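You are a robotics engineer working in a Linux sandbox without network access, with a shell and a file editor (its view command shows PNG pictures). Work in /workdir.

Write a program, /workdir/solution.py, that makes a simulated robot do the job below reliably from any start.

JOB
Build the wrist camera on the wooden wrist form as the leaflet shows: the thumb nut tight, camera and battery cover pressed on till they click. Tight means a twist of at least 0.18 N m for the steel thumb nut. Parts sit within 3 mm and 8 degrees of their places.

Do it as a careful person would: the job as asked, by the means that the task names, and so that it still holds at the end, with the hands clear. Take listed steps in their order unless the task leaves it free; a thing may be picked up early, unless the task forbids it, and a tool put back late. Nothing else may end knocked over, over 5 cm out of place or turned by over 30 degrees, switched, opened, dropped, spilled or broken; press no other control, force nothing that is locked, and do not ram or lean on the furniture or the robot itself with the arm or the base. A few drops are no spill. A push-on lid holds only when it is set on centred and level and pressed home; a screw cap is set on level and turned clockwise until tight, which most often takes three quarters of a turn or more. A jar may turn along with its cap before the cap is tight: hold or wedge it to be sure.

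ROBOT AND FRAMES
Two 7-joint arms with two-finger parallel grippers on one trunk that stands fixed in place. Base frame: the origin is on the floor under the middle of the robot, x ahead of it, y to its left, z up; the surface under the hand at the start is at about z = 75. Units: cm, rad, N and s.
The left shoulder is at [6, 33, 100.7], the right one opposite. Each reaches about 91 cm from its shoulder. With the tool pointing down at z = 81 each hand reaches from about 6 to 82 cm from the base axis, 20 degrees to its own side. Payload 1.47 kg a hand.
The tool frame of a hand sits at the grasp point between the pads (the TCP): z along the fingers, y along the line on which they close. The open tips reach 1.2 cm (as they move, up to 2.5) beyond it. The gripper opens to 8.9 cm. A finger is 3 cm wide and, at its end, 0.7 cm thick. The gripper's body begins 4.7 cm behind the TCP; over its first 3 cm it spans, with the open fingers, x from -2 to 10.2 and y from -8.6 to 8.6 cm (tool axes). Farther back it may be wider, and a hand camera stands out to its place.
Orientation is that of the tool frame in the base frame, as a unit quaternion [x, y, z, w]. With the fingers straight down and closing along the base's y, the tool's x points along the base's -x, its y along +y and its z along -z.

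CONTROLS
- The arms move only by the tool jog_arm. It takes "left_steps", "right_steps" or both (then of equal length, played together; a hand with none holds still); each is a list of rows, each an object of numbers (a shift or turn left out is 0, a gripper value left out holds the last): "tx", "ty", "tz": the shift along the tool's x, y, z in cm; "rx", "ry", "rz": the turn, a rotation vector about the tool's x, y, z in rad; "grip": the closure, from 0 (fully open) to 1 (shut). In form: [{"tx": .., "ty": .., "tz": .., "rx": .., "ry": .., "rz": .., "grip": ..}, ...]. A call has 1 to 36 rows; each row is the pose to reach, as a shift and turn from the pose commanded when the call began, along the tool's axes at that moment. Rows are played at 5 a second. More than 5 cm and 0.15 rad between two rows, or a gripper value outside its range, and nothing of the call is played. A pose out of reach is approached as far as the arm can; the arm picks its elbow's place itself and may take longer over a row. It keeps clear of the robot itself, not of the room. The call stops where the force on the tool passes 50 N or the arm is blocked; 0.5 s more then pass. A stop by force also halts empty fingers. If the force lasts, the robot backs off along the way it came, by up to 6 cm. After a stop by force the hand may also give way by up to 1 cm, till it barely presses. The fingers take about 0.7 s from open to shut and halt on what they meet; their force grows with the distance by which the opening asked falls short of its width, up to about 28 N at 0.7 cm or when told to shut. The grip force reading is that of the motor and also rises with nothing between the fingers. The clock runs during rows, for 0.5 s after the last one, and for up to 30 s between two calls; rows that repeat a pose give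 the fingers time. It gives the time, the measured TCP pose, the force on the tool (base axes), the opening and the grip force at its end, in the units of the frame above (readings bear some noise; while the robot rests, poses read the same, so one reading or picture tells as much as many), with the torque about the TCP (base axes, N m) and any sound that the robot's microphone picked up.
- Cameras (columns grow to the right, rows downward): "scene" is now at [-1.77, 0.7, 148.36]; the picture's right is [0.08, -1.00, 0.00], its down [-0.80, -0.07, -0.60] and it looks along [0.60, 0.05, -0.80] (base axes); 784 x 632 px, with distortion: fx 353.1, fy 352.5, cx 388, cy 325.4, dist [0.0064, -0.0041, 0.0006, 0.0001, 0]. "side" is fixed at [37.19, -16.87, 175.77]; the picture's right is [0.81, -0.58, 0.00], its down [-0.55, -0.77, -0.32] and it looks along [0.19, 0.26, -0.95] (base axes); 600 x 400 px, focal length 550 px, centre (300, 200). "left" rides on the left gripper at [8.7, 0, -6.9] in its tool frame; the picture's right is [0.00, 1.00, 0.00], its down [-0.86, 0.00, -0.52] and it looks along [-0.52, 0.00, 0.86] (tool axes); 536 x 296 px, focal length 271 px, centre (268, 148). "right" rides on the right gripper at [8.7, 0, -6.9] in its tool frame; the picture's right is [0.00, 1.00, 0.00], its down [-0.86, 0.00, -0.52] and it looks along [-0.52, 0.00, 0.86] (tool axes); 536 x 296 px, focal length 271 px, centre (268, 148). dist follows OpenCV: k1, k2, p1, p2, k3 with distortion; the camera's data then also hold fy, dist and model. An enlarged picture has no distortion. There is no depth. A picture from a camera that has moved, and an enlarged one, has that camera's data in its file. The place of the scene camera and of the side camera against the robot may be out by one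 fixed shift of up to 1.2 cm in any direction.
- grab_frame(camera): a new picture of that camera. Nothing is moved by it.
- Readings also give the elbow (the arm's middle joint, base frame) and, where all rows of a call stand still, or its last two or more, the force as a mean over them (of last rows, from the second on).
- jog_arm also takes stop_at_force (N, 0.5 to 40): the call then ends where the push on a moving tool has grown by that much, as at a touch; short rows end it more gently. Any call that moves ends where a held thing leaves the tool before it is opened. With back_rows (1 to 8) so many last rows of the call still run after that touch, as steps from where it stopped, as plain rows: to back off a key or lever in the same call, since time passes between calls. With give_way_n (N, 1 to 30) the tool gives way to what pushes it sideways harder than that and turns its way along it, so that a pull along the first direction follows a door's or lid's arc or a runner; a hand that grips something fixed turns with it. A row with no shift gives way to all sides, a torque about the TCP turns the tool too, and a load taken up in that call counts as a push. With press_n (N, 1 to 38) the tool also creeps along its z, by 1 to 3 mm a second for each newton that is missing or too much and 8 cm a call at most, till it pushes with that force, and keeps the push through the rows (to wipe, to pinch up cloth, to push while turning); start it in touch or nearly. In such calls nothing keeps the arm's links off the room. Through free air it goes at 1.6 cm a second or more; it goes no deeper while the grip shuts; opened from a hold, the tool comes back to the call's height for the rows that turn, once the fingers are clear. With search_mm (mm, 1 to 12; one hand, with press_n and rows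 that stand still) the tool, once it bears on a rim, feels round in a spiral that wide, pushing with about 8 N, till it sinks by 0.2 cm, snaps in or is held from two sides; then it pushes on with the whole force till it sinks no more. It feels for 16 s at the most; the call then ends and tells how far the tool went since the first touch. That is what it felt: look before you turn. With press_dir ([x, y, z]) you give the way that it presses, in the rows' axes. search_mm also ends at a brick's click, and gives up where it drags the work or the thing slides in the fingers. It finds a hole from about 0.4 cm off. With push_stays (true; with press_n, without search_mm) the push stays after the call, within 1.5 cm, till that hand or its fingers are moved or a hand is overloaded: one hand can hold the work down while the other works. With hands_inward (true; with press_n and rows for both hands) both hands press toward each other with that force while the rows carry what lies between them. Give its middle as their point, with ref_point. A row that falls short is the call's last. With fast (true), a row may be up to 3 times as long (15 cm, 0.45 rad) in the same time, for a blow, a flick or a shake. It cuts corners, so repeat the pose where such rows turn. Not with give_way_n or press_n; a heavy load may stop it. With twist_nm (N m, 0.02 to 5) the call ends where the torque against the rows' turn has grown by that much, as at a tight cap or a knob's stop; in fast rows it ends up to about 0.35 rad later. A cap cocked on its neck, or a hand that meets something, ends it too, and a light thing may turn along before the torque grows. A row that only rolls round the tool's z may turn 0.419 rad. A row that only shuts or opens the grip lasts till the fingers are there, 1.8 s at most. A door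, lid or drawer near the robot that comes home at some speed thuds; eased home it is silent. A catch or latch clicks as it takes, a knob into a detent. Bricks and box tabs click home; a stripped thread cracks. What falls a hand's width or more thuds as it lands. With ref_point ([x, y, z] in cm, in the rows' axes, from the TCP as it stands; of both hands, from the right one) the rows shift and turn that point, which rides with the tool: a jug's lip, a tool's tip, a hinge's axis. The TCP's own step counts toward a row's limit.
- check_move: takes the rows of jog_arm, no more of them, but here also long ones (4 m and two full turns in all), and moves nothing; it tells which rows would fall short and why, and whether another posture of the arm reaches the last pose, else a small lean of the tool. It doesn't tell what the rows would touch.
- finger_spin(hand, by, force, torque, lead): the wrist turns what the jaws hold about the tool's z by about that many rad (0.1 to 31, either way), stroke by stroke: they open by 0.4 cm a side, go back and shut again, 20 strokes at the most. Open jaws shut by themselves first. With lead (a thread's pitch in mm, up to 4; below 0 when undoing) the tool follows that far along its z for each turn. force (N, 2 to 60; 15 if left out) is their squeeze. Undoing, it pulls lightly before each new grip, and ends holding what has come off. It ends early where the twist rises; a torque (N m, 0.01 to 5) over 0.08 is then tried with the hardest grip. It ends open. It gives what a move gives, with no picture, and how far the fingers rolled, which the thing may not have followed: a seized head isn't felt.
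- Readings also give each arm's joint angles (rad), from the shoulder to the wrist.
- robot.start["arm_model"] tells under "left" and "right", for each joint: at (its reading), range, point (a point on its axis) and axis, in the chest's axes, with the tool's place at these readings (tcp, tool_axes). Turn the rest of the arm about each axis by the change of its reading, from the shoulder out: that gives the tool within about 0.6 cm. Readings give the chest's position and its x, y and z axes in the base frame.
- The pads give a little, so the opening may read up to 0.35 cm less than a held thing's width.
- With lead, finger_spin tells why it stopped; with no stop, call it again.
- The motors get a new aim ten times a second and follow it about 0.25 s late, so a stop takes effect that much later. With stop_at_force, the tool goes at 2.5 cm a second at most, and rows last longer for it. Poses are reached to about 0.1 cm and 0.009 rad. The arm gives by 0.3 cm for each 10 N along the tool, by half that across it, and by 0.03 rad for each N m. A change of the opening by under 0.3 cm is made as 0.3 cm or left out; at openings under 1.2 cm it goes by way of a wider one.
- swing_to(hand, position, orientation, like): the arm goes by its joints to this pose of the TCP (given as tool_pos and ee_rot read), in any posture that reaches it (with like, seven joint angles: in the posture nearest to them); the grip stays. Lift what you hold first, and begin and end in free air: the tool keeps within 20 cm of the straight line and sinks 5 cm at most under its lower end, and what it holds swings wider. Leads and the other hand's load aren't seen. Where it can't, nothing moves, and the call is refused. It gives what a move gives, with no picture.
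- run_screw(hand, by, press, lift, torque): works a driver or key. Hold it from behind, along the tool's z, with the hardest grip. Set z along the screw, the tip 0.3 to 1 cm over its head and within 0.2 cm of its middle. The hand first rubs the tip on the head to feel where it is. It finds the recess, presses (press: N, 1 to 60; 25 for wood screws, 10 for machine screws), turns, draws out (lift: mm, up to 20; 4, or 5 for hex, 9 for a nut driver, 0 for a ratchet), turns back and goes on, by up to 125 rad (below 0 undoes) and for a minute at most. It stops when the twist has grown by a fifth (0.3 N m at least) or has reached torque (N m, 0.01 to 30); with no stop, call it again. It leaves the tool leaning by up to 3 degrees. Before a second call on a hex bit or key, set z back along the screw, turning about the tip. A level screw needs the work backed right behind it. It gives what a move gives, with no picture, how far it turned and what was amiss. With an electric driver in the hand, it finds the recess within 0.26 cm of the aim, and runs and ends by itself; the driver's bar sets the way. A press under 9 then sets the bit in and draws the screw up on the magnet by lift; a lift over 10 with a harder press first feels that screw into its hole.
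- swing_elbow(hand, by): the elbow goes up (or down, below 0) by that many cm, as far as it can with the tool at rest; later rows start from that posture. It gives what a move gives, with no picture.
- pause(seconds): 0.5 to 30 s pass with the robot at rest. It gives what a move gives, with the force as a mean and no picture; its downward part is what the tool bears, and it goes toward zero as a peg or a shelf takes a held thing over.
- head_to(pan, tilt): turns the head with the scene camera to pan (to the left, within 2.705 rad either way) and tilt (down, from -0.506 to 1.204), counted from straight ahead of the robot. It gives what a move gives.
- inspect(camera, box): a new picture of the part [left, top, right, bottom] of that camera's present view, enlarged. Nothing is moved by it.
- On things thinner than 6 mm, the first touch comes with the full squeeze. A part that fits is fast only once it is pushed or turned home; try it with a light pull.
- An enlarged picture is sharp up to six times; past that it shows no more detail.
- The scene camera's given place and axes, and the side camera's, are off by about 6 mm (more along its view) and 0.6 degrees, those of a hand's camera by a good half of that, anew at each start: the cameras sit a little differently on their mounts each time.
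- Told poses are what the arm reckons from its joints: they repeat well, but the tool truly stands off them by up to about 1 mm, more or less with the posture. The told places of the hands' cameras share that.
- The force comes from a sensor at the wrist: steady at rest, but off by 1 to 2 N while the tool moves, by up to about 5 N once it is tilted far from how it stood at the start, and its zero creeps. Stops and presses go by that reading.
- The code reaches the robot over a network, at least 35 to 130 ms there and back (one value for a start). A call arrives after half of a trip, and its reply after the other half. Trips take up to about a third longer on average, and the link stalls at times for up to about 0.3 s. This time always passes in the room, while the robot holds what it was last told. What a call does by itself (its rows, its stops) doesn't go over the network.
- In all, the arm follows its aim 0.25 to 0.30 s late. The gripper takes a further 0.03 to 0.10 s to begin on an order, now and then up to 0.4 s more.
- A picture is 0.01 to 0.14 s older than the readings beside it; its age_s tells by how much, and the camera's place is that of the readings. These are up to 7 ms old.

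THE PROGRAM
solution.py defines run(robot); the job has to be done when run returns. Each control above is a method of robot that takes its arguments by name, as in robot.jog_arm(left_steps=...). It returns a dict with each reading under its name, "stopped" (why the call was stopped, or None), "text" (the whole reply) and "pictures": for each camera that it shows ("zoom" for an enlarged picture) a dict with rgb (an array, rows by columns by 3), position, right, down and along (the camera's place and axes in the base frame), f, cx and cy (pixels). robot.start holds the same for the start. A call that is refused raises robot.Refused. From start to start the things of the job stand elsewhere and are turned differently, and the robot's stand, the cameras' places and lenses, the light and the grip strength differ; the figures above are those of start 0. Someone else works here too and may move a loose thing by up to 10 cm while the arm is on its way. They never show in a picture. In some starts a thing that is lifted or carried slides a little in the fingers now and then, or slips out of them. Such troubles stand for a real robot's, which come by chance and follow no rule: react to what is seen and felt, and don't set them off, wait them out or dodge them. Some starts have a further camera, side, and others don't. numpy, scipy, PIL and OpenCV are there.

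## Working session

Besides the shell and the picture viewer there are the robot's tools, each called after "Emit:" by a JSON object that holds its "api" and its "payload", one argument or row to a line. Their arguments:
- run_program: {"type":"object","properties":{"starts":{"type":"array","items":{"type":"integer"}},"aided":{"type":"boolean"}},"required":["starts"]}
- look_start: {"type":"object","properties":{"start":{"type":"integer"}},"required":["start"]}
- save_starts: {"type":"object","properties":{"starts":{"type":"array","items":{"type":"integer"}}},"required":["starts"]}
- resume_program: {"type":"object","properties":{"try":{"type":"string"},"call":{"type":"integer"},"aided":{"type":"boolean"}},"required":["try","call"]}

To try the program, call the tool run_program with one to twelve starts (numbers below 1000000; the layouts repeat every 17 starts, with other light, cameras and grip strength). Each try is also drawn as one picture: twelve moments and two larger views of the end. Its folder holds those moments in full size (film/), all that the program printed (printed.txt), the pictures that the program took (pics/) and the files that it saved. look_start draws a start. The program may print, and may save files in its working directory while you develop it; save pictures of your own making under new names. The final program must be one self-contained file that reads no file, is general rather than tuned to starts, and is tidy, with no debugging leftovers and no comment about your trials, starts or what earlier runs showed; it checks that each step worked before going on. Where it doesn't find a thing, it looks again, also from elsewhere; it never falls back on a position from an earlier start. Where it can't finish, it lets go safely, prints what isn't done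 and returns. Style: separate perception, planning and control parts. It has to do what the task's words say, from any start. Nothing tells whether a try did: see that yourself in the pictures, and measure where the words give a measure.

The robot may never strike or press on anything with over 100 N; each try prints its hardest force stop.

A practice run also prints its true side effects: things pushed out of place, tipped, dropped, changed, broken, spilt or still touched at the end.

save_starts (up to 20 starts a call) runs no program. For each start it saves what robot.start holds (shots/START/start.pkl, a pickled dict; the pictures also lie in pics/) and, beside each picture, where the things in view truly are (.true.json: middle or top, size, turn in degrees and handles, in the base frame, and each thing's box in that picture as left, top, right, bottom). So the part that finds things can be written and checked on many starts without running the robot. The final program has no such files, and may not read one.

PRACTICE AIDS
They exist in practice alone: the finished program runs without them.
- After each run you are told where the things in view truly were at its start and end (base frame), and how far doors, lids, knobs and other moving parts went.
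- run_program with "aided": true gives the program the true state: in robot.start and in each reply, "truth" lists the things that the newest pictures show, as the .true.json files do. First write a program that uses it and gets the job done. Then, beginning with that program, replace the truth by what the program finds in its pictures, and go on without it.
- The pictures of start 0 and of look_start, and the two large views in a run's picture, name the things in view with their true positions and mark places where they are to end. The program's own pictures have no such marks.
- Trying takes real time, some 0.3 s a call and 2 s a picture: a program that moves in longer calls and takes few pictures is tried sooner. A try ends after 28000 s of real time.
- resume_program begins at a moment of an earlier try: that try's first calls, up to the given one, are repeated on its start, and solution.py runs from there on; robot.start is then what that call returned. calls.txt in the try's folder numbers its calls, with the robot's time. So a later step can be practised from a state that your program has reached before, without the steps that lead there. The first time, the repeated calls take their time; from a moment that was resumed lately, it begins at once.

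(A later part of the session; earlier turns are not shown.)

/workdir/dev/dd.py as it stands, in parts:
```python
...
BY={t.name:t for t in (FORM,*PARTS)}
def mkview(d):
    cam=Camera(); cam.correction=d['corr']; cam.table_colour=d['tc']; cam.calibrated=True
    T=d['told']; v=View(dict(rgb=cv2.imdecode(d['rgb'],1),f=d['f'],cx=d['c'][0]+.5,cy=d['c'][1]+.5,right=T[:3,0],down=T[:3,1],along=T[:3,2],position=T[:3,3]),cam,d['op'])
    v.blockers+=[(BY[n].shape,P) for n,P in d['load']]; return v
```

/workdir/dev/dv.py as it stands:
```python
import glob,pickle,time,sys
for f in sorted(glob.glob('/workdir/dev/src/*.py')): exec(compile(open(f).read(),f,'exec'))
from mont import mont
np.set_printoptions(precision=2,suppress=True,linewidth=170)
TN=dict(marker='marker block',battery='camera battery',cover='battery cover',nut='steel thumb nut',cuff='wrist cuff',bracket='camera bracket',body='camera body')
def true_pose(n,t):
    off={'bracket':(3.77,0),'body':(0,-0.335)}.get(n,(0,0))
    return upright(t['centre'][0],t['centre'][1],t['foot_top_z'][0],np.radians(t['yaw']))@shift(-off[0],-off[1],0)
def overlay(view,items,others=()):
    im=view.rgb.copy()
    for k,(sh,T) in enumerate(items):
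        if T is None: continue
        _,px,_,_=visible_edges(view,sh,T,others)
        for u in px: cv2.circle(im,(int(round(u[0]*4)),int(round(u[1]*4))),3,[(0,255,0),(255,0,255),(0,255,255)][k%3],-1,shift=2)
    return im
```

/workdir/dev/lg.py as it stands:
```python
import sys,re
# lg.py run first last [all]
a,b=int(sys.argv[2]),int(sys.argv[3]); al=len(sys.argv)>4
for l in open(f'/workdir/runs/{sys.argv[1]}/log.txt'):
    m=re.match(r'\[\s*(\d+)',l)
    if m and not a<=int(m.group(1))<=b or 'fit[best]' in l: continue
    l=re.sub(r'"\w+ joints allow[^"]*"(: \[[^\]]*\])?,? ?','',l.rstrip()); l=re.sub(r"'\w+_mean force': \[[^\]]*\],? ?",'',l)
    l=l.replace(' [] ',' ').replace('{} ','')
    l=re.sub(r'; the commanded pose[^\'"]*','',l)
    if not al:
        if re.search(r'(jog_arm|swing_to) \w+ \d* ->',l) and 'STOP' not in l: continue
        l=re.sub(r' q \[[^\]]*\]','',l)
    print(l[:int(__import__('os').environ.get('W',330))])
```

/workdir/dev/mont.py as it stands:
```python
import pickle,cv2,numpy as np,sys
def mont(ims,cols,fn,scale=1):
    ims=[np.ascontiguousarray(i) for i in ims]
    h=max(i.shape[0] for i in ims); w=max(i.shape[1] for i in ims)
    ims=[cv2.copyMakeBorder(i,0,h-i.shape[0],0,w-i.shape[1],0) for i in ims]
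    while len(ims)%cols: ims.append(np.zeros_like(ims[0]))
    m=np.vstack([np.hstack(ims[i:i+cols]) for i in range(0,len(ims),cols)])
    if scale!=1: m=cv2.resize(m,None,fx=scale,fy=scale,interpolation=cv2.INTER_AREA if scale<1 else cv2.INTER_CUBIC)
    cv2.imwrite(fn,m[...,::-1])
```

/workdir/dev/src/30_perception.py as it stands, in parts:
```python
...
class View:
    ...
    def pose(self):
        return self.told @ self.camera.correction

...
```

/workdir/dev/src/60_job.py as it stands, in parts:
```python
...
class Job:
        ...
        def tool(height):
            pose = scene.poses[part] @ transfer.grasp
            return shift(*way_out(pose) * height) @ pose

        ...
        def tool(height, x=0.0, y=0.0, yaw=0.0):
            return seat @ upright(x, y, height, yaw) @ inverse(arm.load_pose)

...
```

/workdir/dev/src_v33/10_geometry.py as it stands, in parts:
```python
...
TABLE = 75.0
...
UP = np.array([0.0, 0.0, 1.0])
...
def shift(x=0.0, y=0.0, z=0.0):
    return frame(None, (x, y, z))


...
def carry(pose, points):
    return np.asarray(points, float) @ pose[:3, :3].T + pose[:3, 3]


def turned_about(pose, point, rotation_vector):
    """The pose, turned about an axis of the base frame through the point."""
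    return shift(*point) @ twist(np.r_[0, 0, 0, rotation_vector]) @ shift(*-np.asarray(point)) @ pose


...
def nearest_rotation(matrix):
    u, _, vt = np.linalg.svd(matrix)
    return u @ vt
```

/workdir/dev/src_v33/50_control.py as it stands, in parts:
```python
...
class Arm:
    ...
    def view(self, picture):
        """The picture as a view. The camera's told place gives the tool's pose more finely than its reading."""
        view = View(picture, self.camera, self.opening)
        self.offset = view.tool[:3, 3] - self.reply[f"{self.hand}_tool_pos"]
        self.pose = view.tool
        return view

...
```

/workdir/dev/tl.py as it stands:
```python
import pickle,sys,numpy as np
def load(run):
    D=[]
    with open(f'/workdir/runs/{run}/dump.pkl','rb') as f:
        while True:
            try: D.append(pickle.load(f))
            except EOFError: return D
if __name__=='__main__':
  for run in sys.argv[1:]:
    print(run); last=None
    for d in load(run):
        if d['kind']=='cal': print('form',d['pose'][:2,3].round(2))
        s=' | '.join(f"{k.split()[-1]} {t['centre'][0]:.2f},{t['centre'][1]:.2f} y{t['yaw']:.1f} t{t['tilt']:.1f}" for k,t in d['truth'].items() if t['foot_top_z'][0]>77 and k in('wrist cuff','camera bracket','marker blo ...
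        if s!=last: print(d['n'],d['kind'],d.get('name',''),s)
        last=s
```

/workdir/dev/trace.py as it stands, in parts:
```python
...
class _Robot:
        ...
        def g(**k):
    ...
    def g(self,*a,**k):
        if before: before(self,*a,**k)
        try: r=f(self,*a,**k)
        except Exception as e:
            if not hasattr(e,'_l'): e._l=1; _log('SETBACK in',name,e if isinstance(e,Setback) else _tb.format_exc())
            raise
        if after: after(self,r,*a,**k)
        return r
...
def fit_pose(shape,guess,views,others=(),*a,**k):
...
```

```bash
cd /workdir/dev; for r in 033_start43 033_start52; do echo == $r; grep -h -B3 -A6 "press_n" ../runs/$r/log.txt | sed -E 's/ q \[[^]]*\]//' | cut -c1-230; done
```

```text
== 033_start43
[ 382  485.8]    jog_arm right 19 {'stop_at_force': 5} -> [58.64, -5.14, 85.82] w 4.01 F [0.0, 0.1, -0.1] M [0.01, -0.05, 0.01] ["stopped in row 19 (right hand): the force on the tool changed by as much as was asked; the commanded
[ 383  485.8] held ov61 camera body (58.71,-5.13,81.80 yaw-90.1 tilt0.2) sup 0.82 slid [-0.     0.     0.003 -0.     0.001  0.   ]   truth c[58.3, -5.2, 83.6] yaw-90.0 tilt0 z[81.8, 85.3]
[ 383  485.8] insert height 0.14  truth c[58.3, -5.2, 83.6] yaw-90.0 tilt0 z[81.8, 85.3]
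[ 384  489.0]    jog_arm right 12 {'press_n': 25, 'press_dir': [0.00011586081751084943, 0.0038240266799570875, 0.9999926816713315]} -> [58.72, -5.11, 85.68] w 4.01 F [-10.6, -6.9, 24.1] M [-0.19, 0.21, 0.33] ['heard: snap'] 
[ 384  489.0] straighten begins aside 0.32  truth c[58.4, -5.1, 83.4] yaw-90.0 tilt0 z[81.7, 85.2] nut  truth c[58.6, 2.1, 85.6] yaw-59.0 tilt0 z[84.9, 86.4]
[ 385  491.1]    jog_arm right 7 {'stop_at_force': 7} -> [58.71, -5.12, 85.6] w 4.08 F [-2.9, -5.5, 21.7] M [-0.19, 0.11, 1.0] [] 
[ 386  493.1]    jog_arm right 7 {'stop_at_force': 7} -> [58.44, -5.17, 85.57] w 4.08 F [-0.5, -4.7, 20.6] M [-0.38, 0.07, 1.12] [] 
[ 386  493.1] straighten ends aside 0.06  truth c[58.1, -5.2, 83.4] yaw-91.0 tilt0 z[81.7, 85.2]
[ 387  495.0]    jog_arm right 1 {} -> [58.41, -5.16, 85.57] w 5.24 F [0.0, 0.0, -0.3] M [0.01, 0.0, 0.0] ["right hand out of reach, approached as far as the arm can: row 1 (row 1: the arm can't take that pose from this posture; s
[ 388  496.5]    jog_arm right 4 {} -> [57.91, -5.15, 86.8] w 5.24 F [-0.4, -0.1, -0.7] M [0.02, -0.06, -0.01] [] 
--
[ 455  587.0]    jog_arm right 18 {'stop_at_force': 5} -> [58.52, -5.16, 87.72] w 5.6 F [-0.2, -0.5, 0.8] M [0.07, -0.01, -0.01] ["stopped in row 18 (right hand): the force on the tool changed by as much as was asked; the commande
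[ 456  587.0] held ov87 battery cover (58.58,-5.17,85.05 yaw-91.1 tilt0.2) sup 0.91 slid [-0.    -0.     0.001  0.     0.001  0.   ]   truth c[58.5, -5.2, 85.8] yaw89.0 tilt1 z[85.0, 86.7]
[ 456  587.0] insert height 0.24  truth c[58.5, -5.2, 85.8] yaw89.0 tilt1 z[85.0, 86.7]
[ 457  590.2]    jog_arm right 12 {'press_n': 25, 'press_dir': [0.0037539105145224256, 0.0007844055882702218, 0.9999926464048234]} -> [58.69, -5.1, 87.52] w 5.6 F [-7.3, -4.9, 24.0] M [-0.05, 0.21, 0.25] ['heard: snap'] 
[ 457  590.2] straighten begins aside 0.26  truth c[58.7, -5.1, 85.7] yaw90.0 tilt0 z[84.9, 86.5] nut  truth c[58.6, 2.1, 85.6] yaw-60.0 tilt0 z[84.9, 86.4]
[ 458  592.1]    jog_arm right 6 {'stop_at_force': 7} -> [58.66, -5.09, 87.44] w 5.64 F [-1.7, -3.8, 21.9] M [-0.02, 0.08, 0.84] [] 
[ 459  593.9]    jog_arm right 6 {'stop_at_force': 7} -> [58.45, -5.15, 87.41] w 5.68 F [-1.2, -4.1, 20.1] M [-0.08, -0.05, 1.13] [] 
[ 459  593.9] straighten ends aside 0.04  truth c[58.5, -5.2, 85.7] yaw88.0 tilt0 z[84.9, 86.5]
[ 460  595.4]    jog_arm right 1 {} -> [58.44, -5.15, 87.42] w 6.84 F [-0.5, -0.2, -0.6] M [0.02, -0.06, -0.01] [] 
[ 461  596.6]    jog_arm right 3 {} -> [58.0, -5.23, 87.8] w 6.84 F [-0.2, -0.5, -0.5] M [0.09, -0.05, -0.01] [] 
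== 033_start52
[ 355  469.5]    jog_arm right 18 {'stop_at_force': 5} -> [58.48, -5.29, 85.9] w 4.0 F [0.1, 0.4, 0.4] M [-0.04, -0.01, -0.01] ["stopped in row 16 (right hand): the force on the tool changed by as much as was asked; the commanded 
[ 356  469.5] held ov61 camera body (58.35,-5.27,81.78 yaw-91.2 tilt0.4) sup 0.81 slid [-0.    -0.001  0.002  0.     0.001 -0.001]   truth c[58.1, -5.3, 83.6] yaw-91.0 tilt0 z[81.8, 85.3]
[ 356  469.5] insert height 0.19  truth c[58.1, -5.3, 83.6] yaw-91.0 tilt0 z[81.8, 85.3]
[ 357  472.7]    jog_arm right 12 {'press_n': 25, 'press_dir': [-0.004576437369567709, -0.0005159600196130788, 0.9999893949468972]} -> [58.6, -5.25, 85.76] w 4.0 F [-9.0, -4.9, 23.7] M [-0.18, 0.3, 0.25] ['heard: snap'] 
[ 357  472.7] straighten begins aside 0.07  truth c[58.2, -5.2, 83.4] yaw-91.0 tilt0 z[81.7, 85.2] nut  truth c[58.6, 2.0, 85.6] yaw-101.0 tilt0 z[84.9, 86.4]
[ 357  472.7] straighten ends aside 0.07  truth c[58.2, -5.2, 83.4] yaw-91.0 tilt0 z[81.7, 85.2]
[ 358  474.5]    jog_arm right 1 {} -> [58.59, -5.25, 85.77] w 5.2 F [0.1, 0.1, 0.2] M [-0.01, 0.02, 0.0] [] 
[ 359  475.9]    jog_arm right 4 {} -> [58.47, -5.34, 86.87] w 5.2 F [-0.2, 0.4, 0.3] M [-0.06, -0.02, -0.01] [] 
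[ 360  477.0]    jog_arm right 2 {} -> [58.66, -5.28, 88.56] w 5.2 F [0.0, 0.4, 0.1] M [-0.07, 0.0, -0.01] [] 
[ 361  478.5]    jog_arm right 2 {} -> [58.32, -9.24, 91.57] w 8.88 F [0.0, 0.1, 0.3] M [-0.03, 0.01, -0.01] [] 
--
[ 423  559.7]    jog_arm left 18 {'stop_at_force': 5} -> [58.6, -5.33, 87.63] w 5.6 F [-0.5, -0.4, 1.3] M [0.08, -0.05, -0.01] ["stopped in row 18 (left hand): the force on the tool changed by as much as was asked; the commanded p
[ 424  559.7] held ov87 battery cover (58.64,-5.25,85.01 yaw89.5 tilt0.2) sup 0.95 slid [-0.     0.001  0.    -0.     0.001  0.   ]   truth c[58.6, -5.3, 85.8] yaw-90.0 tilt0 z[85.0, 86.6]
[ 424  559.7] insert height 0.2  truth c[58.6, -5.3, 85.8] yaw-90.0 tilt0 z[85.0, 86.6]
[ 425  562.9]    jog_arm left 12 {'press_n': 25, 'press_dir': [0.0023361991067005422, 0.0040087181662016, 0.9999892361182688]} -> [58.63, -5.37, 87.51] w 5.6 F [-10.9, 6.2, 24.7] M [0.23, 0.32, 0.15] ['heard: snap'] 
[ 425  562.9] straighten begins aside 0.17  truth c[58.7, -5.3, 85.7] yaw-90.0 tilt0 z[84.9, 86.5] nut  truth c[58.6, 1.9, 85.7] yaw-100.0 tilt0 z[84.9, 86.4]
[ 426  564.3]    jog_arm left 4 {'stop_at_force': 7} -> [58.62, -5.38, 87.48] w 5.6 F [-8.0, 5.1, 23.9] M [0.18, 0.26, 0.6] [] 
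[ 427  565.7]    jog_arm left 4 {'stop_at_force': 7} -> [58.52, -5.36, 87.44] w 5.65 F [-4.8, 3.5, 22.0] M [0.15, 0.13, 0.64] [] 
[ 427  565.7] straighten ends aside 0.07  truth c[58.6, -5.3, 85.7] yaw-91.0 tilt0 z[84.9, 86.5]
[ 428  567.5]    jog_arm left 1 {} -> [58.5, -5.35, 87.44] w 6.85 F [-0.4, -0.3, 0.6] M [0.06, -0.07, 0.0] [] 
[ 429  568.7]    jog_arm left 3 {} -> [58.22, -5.29, 87.71] w 6.85 F [-0.1, -0.4, 0.5] M [0.06, -0.02, -0.01] [] 
```

```bash
cd /workdir/dev; W=220 python3 lg.py 033_start47 415 462 all | sed -E 's/ q \[[^]]*\]//' | cut -c1-220
```

```text
[ 415  599.2]    jog_arm left 13 -> [58.58, 4.82, 90.94] w 4.21 F [0.4, 0.1, -0.4] M [-0.02, 0.03, 0.0] []
[ 416  599.2] held ov85 battery (58.55,4.93,86.54 yaw-90.0 tilt0.2) sup 0.80 slid [-0.    -0.    -0.001 -0.     0.001  0.001]   truth c[58.6, 4.9, 87.9] yaw90.0 tilt0 z[86.5, 89.2]
[ 417  600.7]    jog_arm left 4 {'stop_at_force': 5} -> [58.62, 4.86, 90.22] w 4.21 F [0.1, 0.1, -0.3] M [0.0, 0.01, 0.0] []
[ 418  600.7] held ov86 battery (58.57,4.98,85.80 yaw-90.5 tilt0.2) sup 0.81 slid [-0.     0.     0.009  0.     0.001  0.   ]   truth c[58.7, 4.9, 87.2] yaw90.0 tilt0 z[85.8, 88.5]
[ 419  605.4]    jog_arm left 20 {'stop_at_force': 5} -> [58.59, 4.88, 87.87] w 4.21 F [0.4, 0.0, -0.3] M [-0.01, 0.06, 0.01] []
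[ 420  607.0]    jog_arm left 4 {'stop_at_force': 5} -> [58.66, 4.85, 87.73] w 4.21 F [0.2, 0.2, 0.7] M [-0.01, -0.02, 0.0] ["stopped in row 4 (left hand): the force on the t
[ 421  607.0] held ov87 battery (58.58,5.08,83.46 yaw-90.1 tilt11.4) sup 0.69 slid [ 0.131  0.    -0.12  -0.    -0.201 -0.001] SLID  truth c[58.7, 4.9, 84.7] yaw90.0 tilt0 z[83.3, 86.0]
[ 422  608.6]    jog_arm left 3 -> [58.65, 4.83, 88.35] w 4.21 F [0.2, 0.0, -0.5] M [0.01, 0.01, 0.0] []
[ 423  608.6] held ov88 battery (58.60,5.07,84.06 yaw-90.0 tilt11.4) sup 0.66 slid [ 0.     0.     0.     0.    -0.    -0.001]   truth c[58.7, 4.9, 85.3] yaw90.0 tilt0 z[83.9, 86.6]
[ 424  611.0]    jog_arm left 13 {'stop_at_force': 5} -> [58.65, 5.51, 88.39] w 4.21 F [0.6, -0.2, 1.0] M [0.22, 0.05, -0.01] ["stopped in row 7 (left hand): the force on the
[ 425  611.0] held ov89 battery (58.62,4.98,84.17 yaw-90.3 tilt0.8) sup 0.81 slid [ 0.003 -0.002 -0.015  0.    -0.    -0.001]   truth c[58.7, 5.0, 85.4] yaw90.0 tilt10 z[83.8, 86.9]
[ 426  612.3]    jog_arm left 3 -> [58.65, 5.78, 88.77] w 4.21 F [0.5, 2.5, -3.3] M [0.21, 0.01, 0.03] []
[ 427  612.3] held ov90 battery (58.62,5.24,84.55 yaw-90.1 tilt0.4) sup 0.81 slid [ 0.    -0.001  0.     0.    -0.    -0.001]   truth c[58.7, 5.3, 85.8] yaw90.0 tilt11 z[84.2, 87.3]
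[ 428  614.6]    jog_arm left 14 {'stop_at_force': 5} -> [58.66, 5.46, 88.46] w 4.21 F [-0.1, 2.6, 0.4] M [0.24, 0.03, -0.06] ["stopped in row 8 (left hand): the force on the
[ 429  614.6] held ov91 battery (58.65,4.90,84.28 yaw-89.0 tilt0.5) sup 0.79 slid [ 0.003 -0.002 -0.015 -0.    -0.001  0.   ]   truth c[58.7, 5.0, 85.5] yaw91.0 tilt11 z[83.9, 87.0]
[ 430  615.7]    jog_arm left 2 -> [58.62, 5.63, 88.75] w 4.21 F [0.8, 4.3, -4.3] M [0.3, -0.05, -0.15] []
[ 431  615.7] held ov92 battery (58.61,5.04,84.57 yaw-88.6 tilt0.2) sup 0.82 slid [-0.    -0.     0.001  0.    -0.001 -0.001]   truth c[58.6, 5.1, 85.7] yaw92.0 tilt11 z[84.2, 87.3]
[ 432  617.9]    jog_arm left 15 {'stop_at_force': 5} -> [58.56, 5.46, 88.63] w 4.21 F [-0.5, 2.7, 0.6] M [0.14, 0.05, 0.26] ["stopped in row 8 (left hand): the force on the 
[ 433  617.9] held ov93 battery (58.47,4.85,84.42 yaw-91.6 tilt0.5) sup 0.77 slid [-0.003  0.     0.017 -0.    -0.     0.001]   truth c[58.5, 4.9, 85.6] yaw89.0 tilt11 z[84.0, 87.2]
[ 434  619.0]    jog_arm left 2 -> [58.61, 5.4, 89.18] w 4.21 F [-1.3, 3.2, 0.2] M [0.05, 0.0, 0.06] []
[ 435  619.0] held ov94 battery (58.55,4.71,85.09 yaw-92.0 tilt0.3) sup 0.83 slid [ 0.004  0.001 -0.017 -0.    -0.001  0.002]   truth c[58.6, 4.8, 86.3] yaw88.0 tilt12 z[84.7, 87.8]
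[ 436  621.2]    jog_arm left 18 {'stop_at_force': 5} -> [58.63, 5.51, 88.64] w 4.21 F [0.3, 0.1, 0.0] M [0.05, 0.0, 0.04] ["stopped in row 8 (left hand): the force on the to
[ 437  621.2] held ov95 battery (58.59,4.92,84.47 yaw-90.7 tilt0.1) sup 0.73 slid [-0.003 -0.     0.015  0.    -0.    -0.   ]   truth c[58.6, 5.0, 85.7] yaw90.0 tilt11 z[84.1, 87.2]
[ 438  622.8]    jog_arm left 3 -> [58.59, 5.47, 89.32] w 4.21 F [0.3, -0.1, -0.4] M [0.02, 0.04, 0.0] []
[ 439  622.8] held ov96 battery (58.58,4.86,85.13 yaw-90.7 tilt0.1) sup 0.83 slid [ 0.003  0.001 -0.016  0.    -0.001 -0.001]   truth c[58.6, 4.9, 86.3] yaw90.0 tilt11 z[84.7, 87.9]
[ 440  625.2]    jog_arm left 19 {'stop_at_force': 5} -> [58.64, 5.6, 88.68] w 4.21 F [0.4, -0.7, 0.7] M [0.0, 0.02, 0.01] ["stopped in row 9 (left hand): the force on the to
[ 441  625.2] held ov97 battery (58.61,4.98,84.50 yaw-90.2 tilt0.1) sup 0.71 slid [-0.003 -0.001  0.014  0.    -0.     0.   ]   truth c[58.7, 5.1, 85.7] yaw90.0 tilt11 z[84.1, 87.3]
[ 442  626.8]    jog_arm left 3 -> [58.67, 5.7, 89.32] w 4.21 F [0.1, -0.1, -0.3] M [0.02, 0.0, 0.0] []
[ 443  626.8] held ov98 battery (58.61,5.09,85.14 yaw-90.1 tilt0.1) sup 0.83 slid [ 0.003  0.001 -0.014  0.    -0.001 -0.001]   truth c[58.7, 5.2, 86.3] yaw90.0 tilt11 z[84.7, 87.9]
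[ 444  629.2]    jog_arm left 19 {'stop_at_force': 5} -> [58.73, 5.53, 88.65] w 4.21 F [0.3, 0.1, 0.3] M [0.04, 0.06, 0.08] ["stopped in row 9 (left hand): the force on the t
[ 445  629.2] held ov99 battery (58.70,4.93,84.48 yaw-90.0 tilt0.1) sup 0.72 slid [-0.003 -0.     0.014 -0.    -0.     0.   ]   truth c[58.8, 5.0, 85.7] yaw90.0 tilt11 z[84.1, 87.2]
[ 446  630.8]    jog_arm left 3 -> [58.68, 5.55, 89.25] w 4.21 F [0.2, 0.0, -0.7] M [0.01, 0.03, 0.0] []
[ 447  630.8] held ov100 battery (58.66,4.91,85.08 yaw-90.2 tilt0.1) sup 0.83 slid [ 0.005  0.002 -0.022  0.    -0.001 -0.   ]   truth c[58.7, 5.0, 86.2] yaw90.0 tilt11 z[84.7, 87.8]
[ 448  633.2]    jog_arm left 18 {'stop_at_force': 5} -> [58.57, 5.55, 88.68] w 4.21 F [0.8, 0.0, 0.2] M [0.02, -0.01, -0.01] ["stopped in row 9 (left hand): the force on the
[ 449  633.2] held ov101 battery (58.48,4.95,84.46 yaw-90.3 tilt0.4) sup 0.73 slid [-0.004  0.001  0.02  -0.    -0.     0.001]   truth c[58.6, 5.0, 85.7] yaw90.0 tilt11 z[84.1, 87.2]
[ 450  634.8]    jog_arm left 3 -> [58.52, 5.6, 89.31] w 4.21 F [0.2, 0.2, -0.5] M [-0.01, 0.02, 0.0] []
[ 451  634.8] held ov102 battery (58.47,5.01,85.11 yaw-90.2 tilt0.4) sup 0.84 slid [ 0.004 -0.    -0.021  0.    -0.001 -0.001]   truth c[58.5, 5.1, 86.3] yaw90.0 tilt11 z[84.7, 87.9]
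[ 451  634.8] SETBACK in insert the battery will not go down onto its seat
[ 452  636.2]    jog_arm left 4 -> [58.53, 5.6, 91.27] w 4.21 F [0.2, 0.0, -0.4] M [0.01, 0.03, 0.0] []
[ 452  636.2] low way 10 rows 0.0 of 18.4
[ 453  639.0]    jog_arm left 10 -> [58.56, 5.59, 91.27] w 4.21 F [0.1, 0.2, -0.2] M [-0.02, 0.0, -0.02] []
[ 454  639.0] held ov103 battery (59.23,5.48,87.10 yaw-17.5 tilt0.1) sup 0.84 slid [-0.003  0.004  0.015 -0.001 -0.001  0.002]   truth c[59.1, 5.4, 88.3] yaw163.0 tilt11 z[86.7, 89.9]
[ 455  642.1]    jog_arm left 11 -> [56.21, 23.85, 81.04] w 4.21 F [0.1, 0.4, -0.2] M [-0.06, 0.01, -0.03] []
[ 456  642.1] held ov104 battery (56.90,23.94,76.82 yaw0.2 tilt0.3) sup 0.82 slid [ 0.002 -0.001 -0.011  0.    -0.001 -0.   ]   truth c[56.8, 23.9, 78.0] yaw-179.0 tilt11 z[76.4, 79.6]
[ 457  645.6]    jog_arm left 18 {'stop_at_force': 4} -> [56.32, 23.84, 79.58] w 4.21 F [0.3, 0.1, 0.6] M [-0.05, 0.03, -0.02] ["stopped in row 14 (left hand): the force on t
[ 458  645.6] held ov105 battery (57.03,23.95,75.40 yaw-0.2 tilt0.2) sup 0.83 slid [ 0.    -0.001 -0.001  0.    -0.001 -0.001]   truth c[56.9, 23.9, 76.6] yaw-180.0 tilt11 z[75.0, 78.1]
[ 459  646.7]    jog_arm left 1 -> [56.32, 23.84, 79.57] w 5.41 F [0.0, 0.3, 0.2] M [-0.04, 0.0, -0.03] []
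[ 460  648.1]    jog_arm left 4 -> [56.22, 23.9, 81.66] w 5.41 F [0.3, -0.2, -0.1] M [0.02, 0.03, -0.02] []
[ 460  648.1] set down battery (57.04,23.94,75.00 yaw-0.2 tilt0.0)  truth c[56.9, 23.9, 76.3] yaw-179.0 tilt0 z[75.0, 77.7]
[ 461  650.1]    jog_arm left 6 -> [56.23, 23.91, 102.07] w 5.41 F [0.1, 0.0, 0.0] M [0.01, 0.02, 0.0] []
[ 462  651.7]    swing_to left  -> [57.3, 10.54, 101.97] w 5.41 F [0.5, 0.2, 0.0] M [-0.01, 0.07, -0.01] []
```

```bash
cd /workdir/dev; cat dd.py; cat mkx.py; cat xbase.py | head -30; ls ../runs | tail -30
```

```text
from dv import *
from tl import load
BY={t.name:t for t in (FORM,*PARTS)}
def mkview(d):
    cam=Camera(); cam.correction=d['corr']; cam.table_colour=d['tc']; cam.calibrated=True
    T=d['told']; v=View(dict(rgb=cv2.imdecode(d['rgb'],1),f=d['f'],cx=d['c'][0]+.5,cy=d['c'][1]+.5,right=T[:3,0],down=T[:3,1],along=T[:3,2],position=T[:3,3]),cam,d['op'])
    v.blockers+=[(BY[n].shape,P) for n,P in d['load']]; return v
# mkx.py RUN ncal nasm hand body.py : experiment with the state of a run
from dd import *
run,ncal,nasm,hand,body=sys.argv[1:6]
D=load(run); c=[d for d in D if d['kind']=='cal'][0 if hand=='left' else 1]['views'][0]; a=[d for d in D if d['kind']=='assembly' and d['n']==int(nasm)][0]
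s=f"\nCORR=np.array({c['corr'].tolist()});TC=np.array({c['tc'].tolist()});HAND={hand!r}\nPOSES={ {k:v.tolist() for k,v in a['poses'].items()} }\n"+open(body).read()
open('xgen.py','w').write(s)
st=pickle.load(open(f'/workdir/shots/{int(run.split("start")[1])%17}/start.pkl','rb'))
open('xgen.py','a').write(f"\nMODEL={[st['arm_model'],st['chest axes'],st['chest position']]!r}\n")
import numpy as np, pickle, time
from scipy.spatial.transform import Rotation as Rot
def down(yaw):
    return Rot.from_euler('z',yaw).as_matrix()@np.diag([-1.,1,-1])
class X:
    def __init__(s,robot):
        s.r=robot; s.last=robot.start; s.shots=[]
    def pose(s,h):
        return np.array(s.last[h+'_tool_pos']),Rot.from_quat(s.last[h+'_ee_rot']).as_matrix()
    def jog(s,h,rows,**k):
        s.last=s.r.jog_arm(**{h+'_steps':rows},**k); return s.last
    def move(s,h,p,R=None,grip=None,step=4.0,**k):
        p0,R0=s.pose(h)
        if R is None: R=R0
        d=R0.T@(np.array(p)-p0); w=Rot.from_matrix(R0.T@R).as_rotvec()
        n=int(max(1,np.ceil(np.linalg.norm(d)/step),np.ceil(np.linalg.norm(w)/0.14)))
        rows=[]
        for i in range(1,n+1):
            r=dict(zip(['tx','ty','tz','rx','ry','rz'],map(float,np.r_[d,w]*i/n)))
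            if grip is not None: r['grip']=grip
            rows.append(r)
        return s.jog(h,rows,**k)
    def swing(s,h,p,R,**k):
        s.last=s.r.swing_to(hand=h,position=list(map(float,p)),orientation=list(map(float,Rot.from_matrix(R).as_quat())),**k); return s.last
    def zoom(s,h,pt,rad,tag):
        f=s.r.grab_frame(camera=h)['pictures'][h]
        d=np.array(pt)-f['position']; z=d@f['along']
        u=f['cx']+f['f']*(d@f['right'])/z; v=f['cy']+f['f']*(d@f['down'])/z
        r=f['f']*rad/z
        box=[int(max(0,u-r*1.81)),int(max(0,v-r)),int(min(536,u+r*1.81)),int(min(296,v+r))]
025_start7
026_start10
026_start13
026_start3
026_start7
027_start37
027_start39
027_start41
027_start48
027_start49
027_start50
028_start49
029_start49
030_start34
030_start35
030_start36
030_start38
030_start40
030_start42
031_start36
031_start43
031_start44
031_start45
031_start46
031_start47
032_start47
033_start43
033_start47
033_start51
033_start52
```

```bash
cd /workdir/dev; cat dv.py tl.py | head -40; cat > h1.py <<'E'
from dd import *
import glob
def fit_held2(shape, guess, view, others):
    closing, middle = view.tool[:3, 1], carry(guess, shape.middle)
    axes = nearest_rotation(np.c_[np.cross(closing, -UP), closing, -UP])
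    def best(starts, leeway_across):
        poses = [shift(*axes @ (across, 0, down)) @ turned_about(guess, middle, closing * turn) for across, down, turn in starts]
        leeway = (leeway_across, 0.03, 0.3, 0.005, 0.005, 0.02)
        fits = [fit_pose(shape, pose, [view], others, leeway, (0.3, 0.2, 0.12, 0.1), axes) for pose in poses]
        return max(fits, key=lambda fit: fit.support)
    sunk = best([(0, down, 0) for down in (0, 0.3, 0.6, 0.9, -0.3)], 0.003)
    if sunk.support > 0.75: return sunk,None
    askew = best(product((0, -0.4, 0.4), (0, 0.35, 0.7), (0, -0.08, 0.08, -0.2, 0.2)), 0.3)
    return sunk,askew
for run in sys.argv[1:]:
    D=load(run); asm=None
    for d in D:
        if d['kind']=='assembly': asm=d['poses']
        if d['kind']=='held' and asm is not None:
            p=BY[d['name']]; g=d['guess']
            if np.linalg.norm((g-asm['wrist form'])[:2,3])>9 or g[2,3]>TABLE+12.0: continue
            if p.base.name not in asm: continue
            seat=asm[p.base.name]@p.seat
            if g[2,3]-seat[2,3]>p.entry: continue
            v=mkview(d['views'][0]); oth=[(BY[k].shape,T) for k,T in asm.items() if k!=d['name']]
            out=[]
            for o in ((),oth):
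                s,a=fit_held2(p.shape,g,v,o); out.append(f"sunk {s.support:.2f}/{s.seen:.2f} dz {s.pose[2,3]-g[2,3]:5.2f}"+(f" askew +{a.support-s.support:.2f}" if a else ' '*12))
            print(run[4:],d['n'],p.name.split()[-1].ljust(8),f"h {g[2,3]-seat[2,3]:.2f}",' | '.join(out),flush=True)
E
OMP_NUM_THREADS=1 timeout 550 python3 h1.py 033_start47 033_start43 033_start51 033_start52 031_start44 031_start45 030_start34 030_start35
```

```text
import glob,pickle,time,sys
for f in sorted(glob.glob('/workdir/dev/src/*.py')): exec(compile(open(f).read(),f,'exec'))
from mont import mont
np.set_printoptions(precision=2,suppress=True,linewidth=170)
TN=dict(marker='marker block',battery='camera battery',cover='battery cover',nut='steel thumb nut',cuff='wrist cuff',bracket='camera bracket',body='camera body')
def true_pose(n,t):
    off={'bracket':(3.77,0),'body':(0,-0.335)}.get(n,(0,0))
    return upright(t['centre'][0],t['centre'][1],t['foot_top_z'][0],np.radians(t['yaw']))@shift(-off[0],-off[1],0)
def overlay(view,items,others=()):
    im=view.rgb.copy()
    for k,(sh,T) in enumerate(items):
        if T is None: continue
        _,px,_,_=visible_edges(view,sh,T,others)
        for u in px: cv2.circle(im,(int(round(u[0]*4)),int(round(u[1]*4))),3,[(0,255,0),(255,0,255),(0,255,255)][k%3],-1,shift=2)
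    return im
import pickle,sys,numpy as np
def load(run):
    D=[]
    with open(f'/workdir/runs/{run}/dump.pkl','rb') as f:
        while True:
            try: D.append(pickle.load(f))
            except EOFError: return D
if __name__=='__main__':
  for run in sys.argv[1:]:
    print(run); last=None
    for d in load(run):
        if d['kind']=='cal': print('form',d['pose'][:2,3].round(2))
        s=' | '.join(f"{k.split()[-1]} {t['centre'][0]:.2f},{t['centre'][1]:.2f} y{t['yaw']:.1f} t{t['tilt']:.1f}" for k,t in d['truth'].items() if t['foot_top_z'][0]>77 and k in('wrist cuff','camera bracket','marker block') and t['foot_top_z'][0]<{'wrist cuff':77.3,'camera bracket':81.3,'marker block':81.8}[k])
        if s!=last: print(d['n'],d['kind'],d.get('name',''),s)
        last=s
start47 100 cuff     h 0.01 sunk 0.84/0.37 dz  0.02             | sunk 0.90/0.34 dz  0.02            
start47 136 bracket  h 0.00 sunk 0.79/0.56 dz  0.01             | sunk 0.82/0.53 dz  0.00            
start47 218 block    h -0.02 sunk 0.88/0.35 dz  0.00             | sunk 0.89/0.34 dz  0.00            
start47 251 nut      h 0.66 sunk 0.80/0.46 dz -0.00             | sunk 0.80/0.46 dz -0.00            
start47 381 body     h 0.17 sunk 0.84/0.51 dz -0.00             | sunk 0.85/0.50 dz -0.00            
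start47 421 battery  h 0.07 sunk 0.48/0.36 dz  0.01 askew +0.21 | sunk 0.62/0.24 dz  0.01 askew +0.27
start47 423 battery  h 0.83 sunk 0.66/0.37 dz -0.00 askew +0.16 | sunk 0.81/0.28 dz  0.01            
start47 425 battery  h 0.92 sunk 0.81/0.38 dz  0.02             | sunk 0.80/0.30 dz  0.02            
start47 427 battery  h 1.32 sunk 0.81/0.38 dz -0.00             | sunk 0.81/0.38 dz -0.00            
start47 429 battery  h 1.03 sunk 0.79/0.37 dz  0.01             | sunk 0.80/0.30 dz  0.00            
start47 431 battery  h 1.33 sunk 0.82/0.38 dz -0.00             | sunk 0.81/0.35 dz -0.00            
start47 433 battery  h 1.20 sunk 0.77/0.38 dz -0.02             | sunk 0.82/0.30 dz -0.02            
start47 435 battery  h 1.84 sunk 0.83/0.37 dz  0.02             | sunk 0.80/0.32 dz  0.01            
start47 437 battery  h 1.25 sunk 0.73/0.38 dz -0.02 askew +0.15 | sunk 0.82/0.31 dz -0.02            
start47 439 battery  h 1.88 sunk 0.83/0.37 dz  0.02             | sunk 0.83/0.37 dz  0.02            
start47 441 battery  h 1.28 sunk 0.71/0.38 dz -0.01 askew +0.16 | sunk 0.82/0.31 dz -0.02            
start47 443 battery  h 1.89 sunk 0.83/0.38 dz  0.01             | sunk 0.83/0.38 dz  0.01            
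start47 445 battery  h 1.26 sunk 0.72/0.38 dz -0.01 askew +0.16 | sunk 0.82/0.31 dz -0.00            
start47 447 battery  h 1.82 sunk 0.83/0.37 dz  0.02             | sunk 0.83/0.37 dz  0.02            
start47 449 battery  h 1.25 sunk 0.73/0.38 dz -0.02 askew +0.16 | sunk 0.82/0.31 dz -0.01            
start47 451 battery  h 1.85 sunk 0.84/0.37 dz  0.02             | sunk 0.84/0.37 dz  0.02            
start47 488 battery  h 0.07 sunk 0.68/0.35 dz -0.01 askew +-0.00 | sunk 0.90/0.25 dz -0.01            
start47 522 cover    h 0.18 sunk 0.93/0.51 dz -0.00             | sunk 0.93/0.51 dz -0.00            
start43 142 cuff     h 0.07 sunk 0.91/0.28 dz  0.01             | sunk 0.91/0.28 dz  0.01            
start43 178 bracket  h -0.05 sunk 0.77/0.56 dz  0.01             | sunk 0.79/0.53 dz  0.00            
start43 213 block    h 0.03 sunk 0.81/0.35 dz -0.00             | sunk 0.81/0.34 dz -0.00            
start43 247 nut      h 0.60 sunk 0.76/0.48 dz  0.00             | sunk 0.76/0.48 dz  0.00            
start43 383 body     h 0.14 sunk 0.82/0.45 dz -0.00             | sunk 0.87/0.42 dz -0.00            
start43 422 battery  h 0.12 sunk 0.69/0.35 dz -0.02 askew +0.00 | sunk 0.88/0.25 dz -0.02            
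start43 456 cover    h 0.24 sunk 0.91/0.51 dz -0.00             | sunk 0.91/0.51 dz -0.00            
start51 114 cuff     h 0.02 sunk 0.95/0.28 dz  0.01             | sunk 0.95/0.28 dz  0.01            
start51 186 bracket  h 0.02 sunk 0.77/0.55 dz  0.00             | sunk 0.79/0.52 dz  0.00            
start51 221 block    h 0.04 sunk 0.88/0.35 dz -0.00             | sunk 0.90/0.34 dz -0.00            
start51 255 nut      h 0.66 sunk 0.76/0.46 dz -0.00             | sunk 0.76/0.46 dz -0.00            
start51 389 body     h 0.16 sunk 0.88/0.47 dz -0.00             | sunk 0.90/0.46 dz -0.00            
start51 427 battery  h 0.07 sunk 0.64/0.35 dz  0.00 askew +0.00 | sunk 0.88/0.25 dz  0.00            
start51 462 cover    h 0.18 sunk 0.92/0.51 dz  0.00             | sunk 0.92/0.51 dz  0.00            
start52 121 cuff     h -0.04 sunk 0.86/0.34 dz  0.00             | sunk 0.90/0.32 dz -0.00            
start52 156 bracket  h -0.05 sunk 0.78/0.56 dz -0.00             | sunk 0.80/0.52 dz -0.00            
start52 191 block    h 0.02 sunk 0.90/0.35 dz -0.00             | sunk 0.91/0.34 dz  0.00            
start52 226 nut      h 0.67 sunk 0.78/0.47 dz -0.00             | sunk 0.78/0.47 dz -0.00            
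start52 356 body     h 0.19 sunk 0.81/0.51 dz -0.00             | sunk 0.82/0.50 dz -0.00            
start52 392 battery  h 0.07 sunk 0.73/0.36 dz -0.00 askew +0.04 | sunk 0.95/0.24 dz -0.00            
start52 424 cover    h 0.20 sunk 0.95/0.51 dz -0.00             | sunk 0.95/0.51 dz -0.00            
start44 118 cuff     h 0.04 sunk 0.94/0.28 dz  0.00             | sunk 0.94/0.28 dz  0.00            
start44 237 bracket  h -0.02 sunk 0.79/0.56 dz  0.00             | sunk 0.81/0.53 dz  0.00            
start44 272 block    h 0.03 sunk 0.86/0.35 dz -0.00             | sunk 0.87/0.33 dz -0.00            
start44 306 nut      h 0.69 sunk 0.80/0.46 dz -0.00             | sunk 0.80/0.46 dz -0.00            
start44 483 body     h 0.21 sunk 0.82/0.51 dz  0.01             | sunk 0.84/0.50 dz  0.01            
start44 565 battery  h 0.12 sunk 0.79/0.34 dz  0.04             | sunk 0.96/0.24 dz  0.04            
start44 597 cover    h 0.27 sunk 0.93/0.49 dz  0.00             | sunk 0.93/0.49 dz  0.00            
start45 101 cuff     h -0.17 sunk 0.90/0.37 dz  0.00             | sunk 0.90/0.37 dz  0.00            
start45 109 cuff     h 0.02 sunk 0.87/0.37 dz  0.01             | sunk 0.93/0.35 dz  0.01            
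start45 144 bracket  h 0.31 sunk 0.59/0.57 dz -0.02 askew +0.11 | sunk 0.59/0.54 dz -0.01 askew +0.12
start45 146 bracket  h 0.90 sunk 0.59/0.57 dz -0.01 askew +0.12 | sunk 0.60/0.56 dz -0.01 askew +0.12
start45 148 bracket  h 0.29 sunk 0.60/0.57 dz  0.00 askew +0.12 | sunk 0.60/0.54 dz  0.01 askew +0.12
start45 150 bracket  h 0.90 sunk 0.59/0.57 dz -0.01 askew +0.12 | sunk 0.60/0.55 dz -0.01 askew +0.13
start45 152 bracket  h 0.35 sunk 0.59/0.57 dz  0.01 askew +0.14 | sunk 0.60/0.55 dz  0.00 askew +0.14
start45 154 bracket  h 0.95 sunk 0.59/0.57 dz -0.01 askew +0.15 | sunk 0.60/0.56 dz -0.02 askew +0.15
start45 156 bracket  h 0.29 sunk 0.59/0.57 dz -0.01 askew +0.16 | sunk 0.59/0.55 dz -0.01 askew +0.16
start45 158 bracket  h 0.87 sunk 0.60/0.57 dz -0.01 askew +0.16 | sunk 0.60/0.56 dz -0.02 askew +0.16
start45 160 bracket  h 0.22 sunk 0.60/0.57 dz  0.00 askew +0.16 | sunk 0.60/0.54 dz  0.00 askew +0.17
start45 162 bracket  h 0.74 sunk 0.60/0.57 dz  0.00 askew +0.15 | sunk 0.60/0.56 dz -0.00 askew +0.16
start45 164 bracket  h 0.27 sunk 0.59/0.57 dz  0.01 askew +0.17 | sunk 0.60/0.55 dz  0.01 askew +0.18
start45 166 bracket  h 0.90 sunk 0.62/0.57 dz -0.01 askew +0.14 | sunk 0.62/0.56 dz -0.01 askew +0.15
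start45 168 bracket  h 0.29 sunk 0.60/0.57 dz  0.00 askew +0.16 | sunk 0.60/0.55 dz  0.00 askew +0.17
start45 170 bracket  h 0.85 sunk 0.62/0.57 dz -0.00 askew +0.15 | sunk 0.62/0.56 dz -0.00 askew +0.16
start45 172 bracket  h 0.25 sunk 0.60/0.57 dz -0.00 askew +0.17 | sunk 0.60/0.54 dz  0.01 askew +0.17
start45 174 bracket  h 0.87 sunk 0.61/0.57 dz -0.00 askew +0.15 | sunk 0.62/0.56 dz -0.01 askew +0.15
start45 218 bracket  h -0.04 sunk 0.84/0.56 dz -0.00             | sunk 0.86/0.53 dz -0.00            
start45 253 block    h 0.04 sunk 0.88/0.35 dz -0.00             | sunk 0.89/0.34 dz -0.00            
start45 418 nut      h 0.61 sunk 0.81/0.46 dz -0.00             | sunk 0.81/0.46 dz -0.00            
start45 565 body     h 0.92 sunk 0.82/0.47 dz -0.00             | sunk 0.82/0.47 dz -0.00            
start45 569 body     h 1.02 sunk 0.82/0.47 dz -0.00             | sunk 0.82/0.47 dz -0.00            
start45 573 body     h 1.01 sunk 0.82/0.47 dz -0.00             | sunk 0.82/0.47 dz -0.01            
start45 577 body     h 1.07 sunk 0.81/0.47 dz -0.00             | sunk 0.81/0.47 dz -0.00            
start45 581 body     h 0.24 sunk 0.79/0.47 dz  0.00             | sunk 0.81/0.45 dz  0.00            
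start45 665 battery  h 0.07 sunk 0.69/0.37 dz  0.00 askew +0.02 | sunk 0.92/0.24 dz  0.00            
start45 699 cover    h 0.19 sunk 0.90/0.51 dz  0.00             | sunk 0.90/0.51 dz  0.00            
start34 168 cuff     h 0.01 sunk 0.89/0.28 dz  0.01             | sunk 0.89/0.28 dz  0.01            
start34 243 bracket  h -0.02 sunk 0.73/0.55 dz  0.01 askew +0.02 | sunk 0.75/0.52 dz  0.01 askew +0.02
start34 278 block    h 0.04 sunk 0.87/0.35 dz  0.00             | sunk 0.88/0.34 dz  0.00            
start34 312 nut      h 1.01 sunk 0.76/0.45 dz  0.00             | sunk 0.76/0.45 dz  0.00            
start34 316 nut      h 0.66 sunk 0.75/0.45 dz  0.00             | sunk 0.75/0.45 dz  0.00            
start34 594 body     h 0.15 sunk 0.78/0.44 dz -0.00             | sunk 0.83/0.41 dz -0.00            
start34 632 battery  h 0.05 sunk 0.65/0.34 dz -0.02 askew +0.03 | sunk 0.89/0.23 dz -0.02            
start34 667 cover    h 0.18 sunk 0.91/0.51 dz  0.00             | sunk 0.91/0.51 dz  0.00            
start35 113 cuff     h -0.14 sunk 0.84/0.43 dz  0.12             | sunk 0.88/0.40 dz  0.12            
start35 148 bracket  h 0.05 sunk 0.80/0.55 dz  0.00             | sunk 0.82/0.52 dz -0.00            
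start35 183 block    h 0.12 sunk 0.86/0.35 dz -0.00             | sunk 0.87/0.34 dz -0.00            
start35 254 nut      h 0.76 sunk 0.82/0.48 dz -0.00             | sunk 0.82/0.48 dz -0.00            
start35 390 body     h 0.85 sunk 0.81/0.51 dz  0.00             | sunk 0.82/0.50 dz  0.00            
start35 394 body     h 1.00 sunk 0.81/0.51 dz -0.00             | sunk 0.81/0.51 dz -0.00            
start35 398 body     h 0.91 sunk 0.80/0.51 dz -0.00             | sunk 0.80/0.51 dz -0.00            
start35 402 body     h 1.07 sunk 0.81/0.51 dz  0.00             | sunk 0.81/0.51 dz  0.00            
start35 406 body     h 0.86 sunk 0.80/0.51 dz  0.00             | sunk 0.80/0.51 dz  0.00            
start35 410 body     h 1.08 sunk 0.81/0.51 dz -0.00             | sunk 0.81/0.51 dz -0.00            
start35 414 body     h 1.10 sunk 0.81/0.51 dz  0.00             | sunk 0.81/0.51 dz  0.00            
start35 418 body     h 0.23 sunk 0.80/0.51 dz -0.00             | sunk 0.81/0.49 dz -0.00            
start35 454 battery  h 0.16 sunk 0.76/0.37 dz -0.00             | sunk 0.94/0.25 dz -0.00            
start35 487 cover    h 0.22 sunk 0.92/0.51 dz -0.00             | sunk 0.92/0.51 dz -0.00            
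```

```bash
cd /workdir/dev; sed -n 380,386p ../runs/033_start43/calls.txt | cut -c1-150; cat > /workdir/solution.py <<'E'
def run(robot):
    def show(tag,r):
        T={t['name']:t for t in robot.grab_frame(camera='right').get('truth') or []}
        print(tag,r['t'],r['right_tool_pos'],r['right_ee_rot'],r['right_force'],r['right_ft_torque'],r.get('heard'),r['stopped'],[(T[k]['yaw'],T[k]['centre']) if k in T else None for k in('camera body','steel thumb nut')])
    r=robot.pause(seconds=0.5); show('before',r)
    r=robot.jog_arm(right_steps=[{}]*12,press_n=25,give_way_n=2); show('pressed',r)
    r=robot.jog_arm(right_steps=[{}]*6,press_n=2); show('eased',r)
E
```

```text
380 481.0 s jog_arm
381 481.1 s inspect
382 485.8 s jog_arm
383 485.8 s inspect
384 489.0 s jog_arm
385 491.1 s jog_arm
386 493.1 s jog_arm
```

Emit:
{"api": "resume_program", "payload": {
  "try": "033_start43",
  "call": 383,
  "aided": true
}}

```text
start 43: the program ran to its end; ended at 492 s after 6 calls; force stops 0; side effects: wc camera is still touched; picture: runs/034_start43/film.png
truly, at the start (base frame, cm): wrist cuff middle [44.7, 0.2, 79.4], turned -81.0 degrees; camera bracket middle [66.9, 20.4, 75.8], turned 142.0 degrees; marker block middle [33.4, 7.3, 76.6], turned -33.0 degrees; camera battery middle [35.9, -25.2, 76.3], turned 24.0 degrees; steel thumb nut middle [72.9, -5.4, 75.7], turned -61.0 degrees; camera body middle [57.9, -25.2, 76.7], turned -84.0 degrees; battery cover middle [49.9, -13.1, 75.8], turned -122.0 degrees; charging box lid middle [62.5, -39.5, 76.7], turned 0.0 degrees
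truly, at the end (base frame, cm): wrist cuff middle [58.4, 2.0, 81.6], turned -90.0 degrees; camera bracket middle [58.5, -1.8, 82.0], turned -89.0 degrees; marker block middle [58.5, 2.0, 83.3], turned -89.0 degrees; camera battery middle [35.9, -25.2, 76.3], turned 24.0 degrees; steel thumb nut middle [58.4, 2.0, 85.6], turned -60.0 degrees; camera body middle [58.2, -5.2, 83.5], turned -90.0 degrees; battery cover middle [49.9, -13.1, 75.8], turned -122.0 degrees; leaflet middle [87.3, 0.0, 88.3], turned -89.0 degrees; drive card middle [40.0, 57.3, 77.1], turned 0.0 degrees; charging box lid middle [62.5, -39.5, 76.7], turned 0.0 degrees; cooler fan middle [28.5, 60.0, 75.6], turned -100.0 degrees; memory stick middle [40.0, 60.9, 77.4], turned -90.0 degrees; card holder middle [40.0, 63.5, 76.0], turned -90.0 degrees; black thumb nut middle [50.0, 58.5, 75.7], turned 90.0 degrees; heat sink middle [28.5, 70.0, 76.0], turned -84.0 degrees; black thumb nut middle [55.5, 58.5, 75.7], turned 90.0 degrees
before 486.9 [58.65, -5.14, 85.81] [1.0, -0.001, 0.0, -0.002] [-0.2, 0.0, -0.1] [0.02, -0.05, 0.01] None None [(-90.0, [58.3, -5.2, 83.6]), (-60.0, [58.6, 2.0, 85.6])]
pressed 490.1 [58.71, -5.12, 85.66] [1.0, 0.002, 0.002, -0.003] [-1.3, -0.5, 23.4] [-0.08, -0.05, 0.03] snap None [(-90.0, [58.4, -5.1, 83.4]), (-59.0, [58.6, 2.1, 85.6])]
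eased 492.0 [58.53, -5.23, 85.67] [1.0, 0.0, 0.001, -0.002] [4.3, 2.9, 0.9] [0.22, -0.51, -0.08] None None [(-90.0, [58.2, -5.2, 83.5]), (-60.0, [58.4, 2.0, 85.6])]
```

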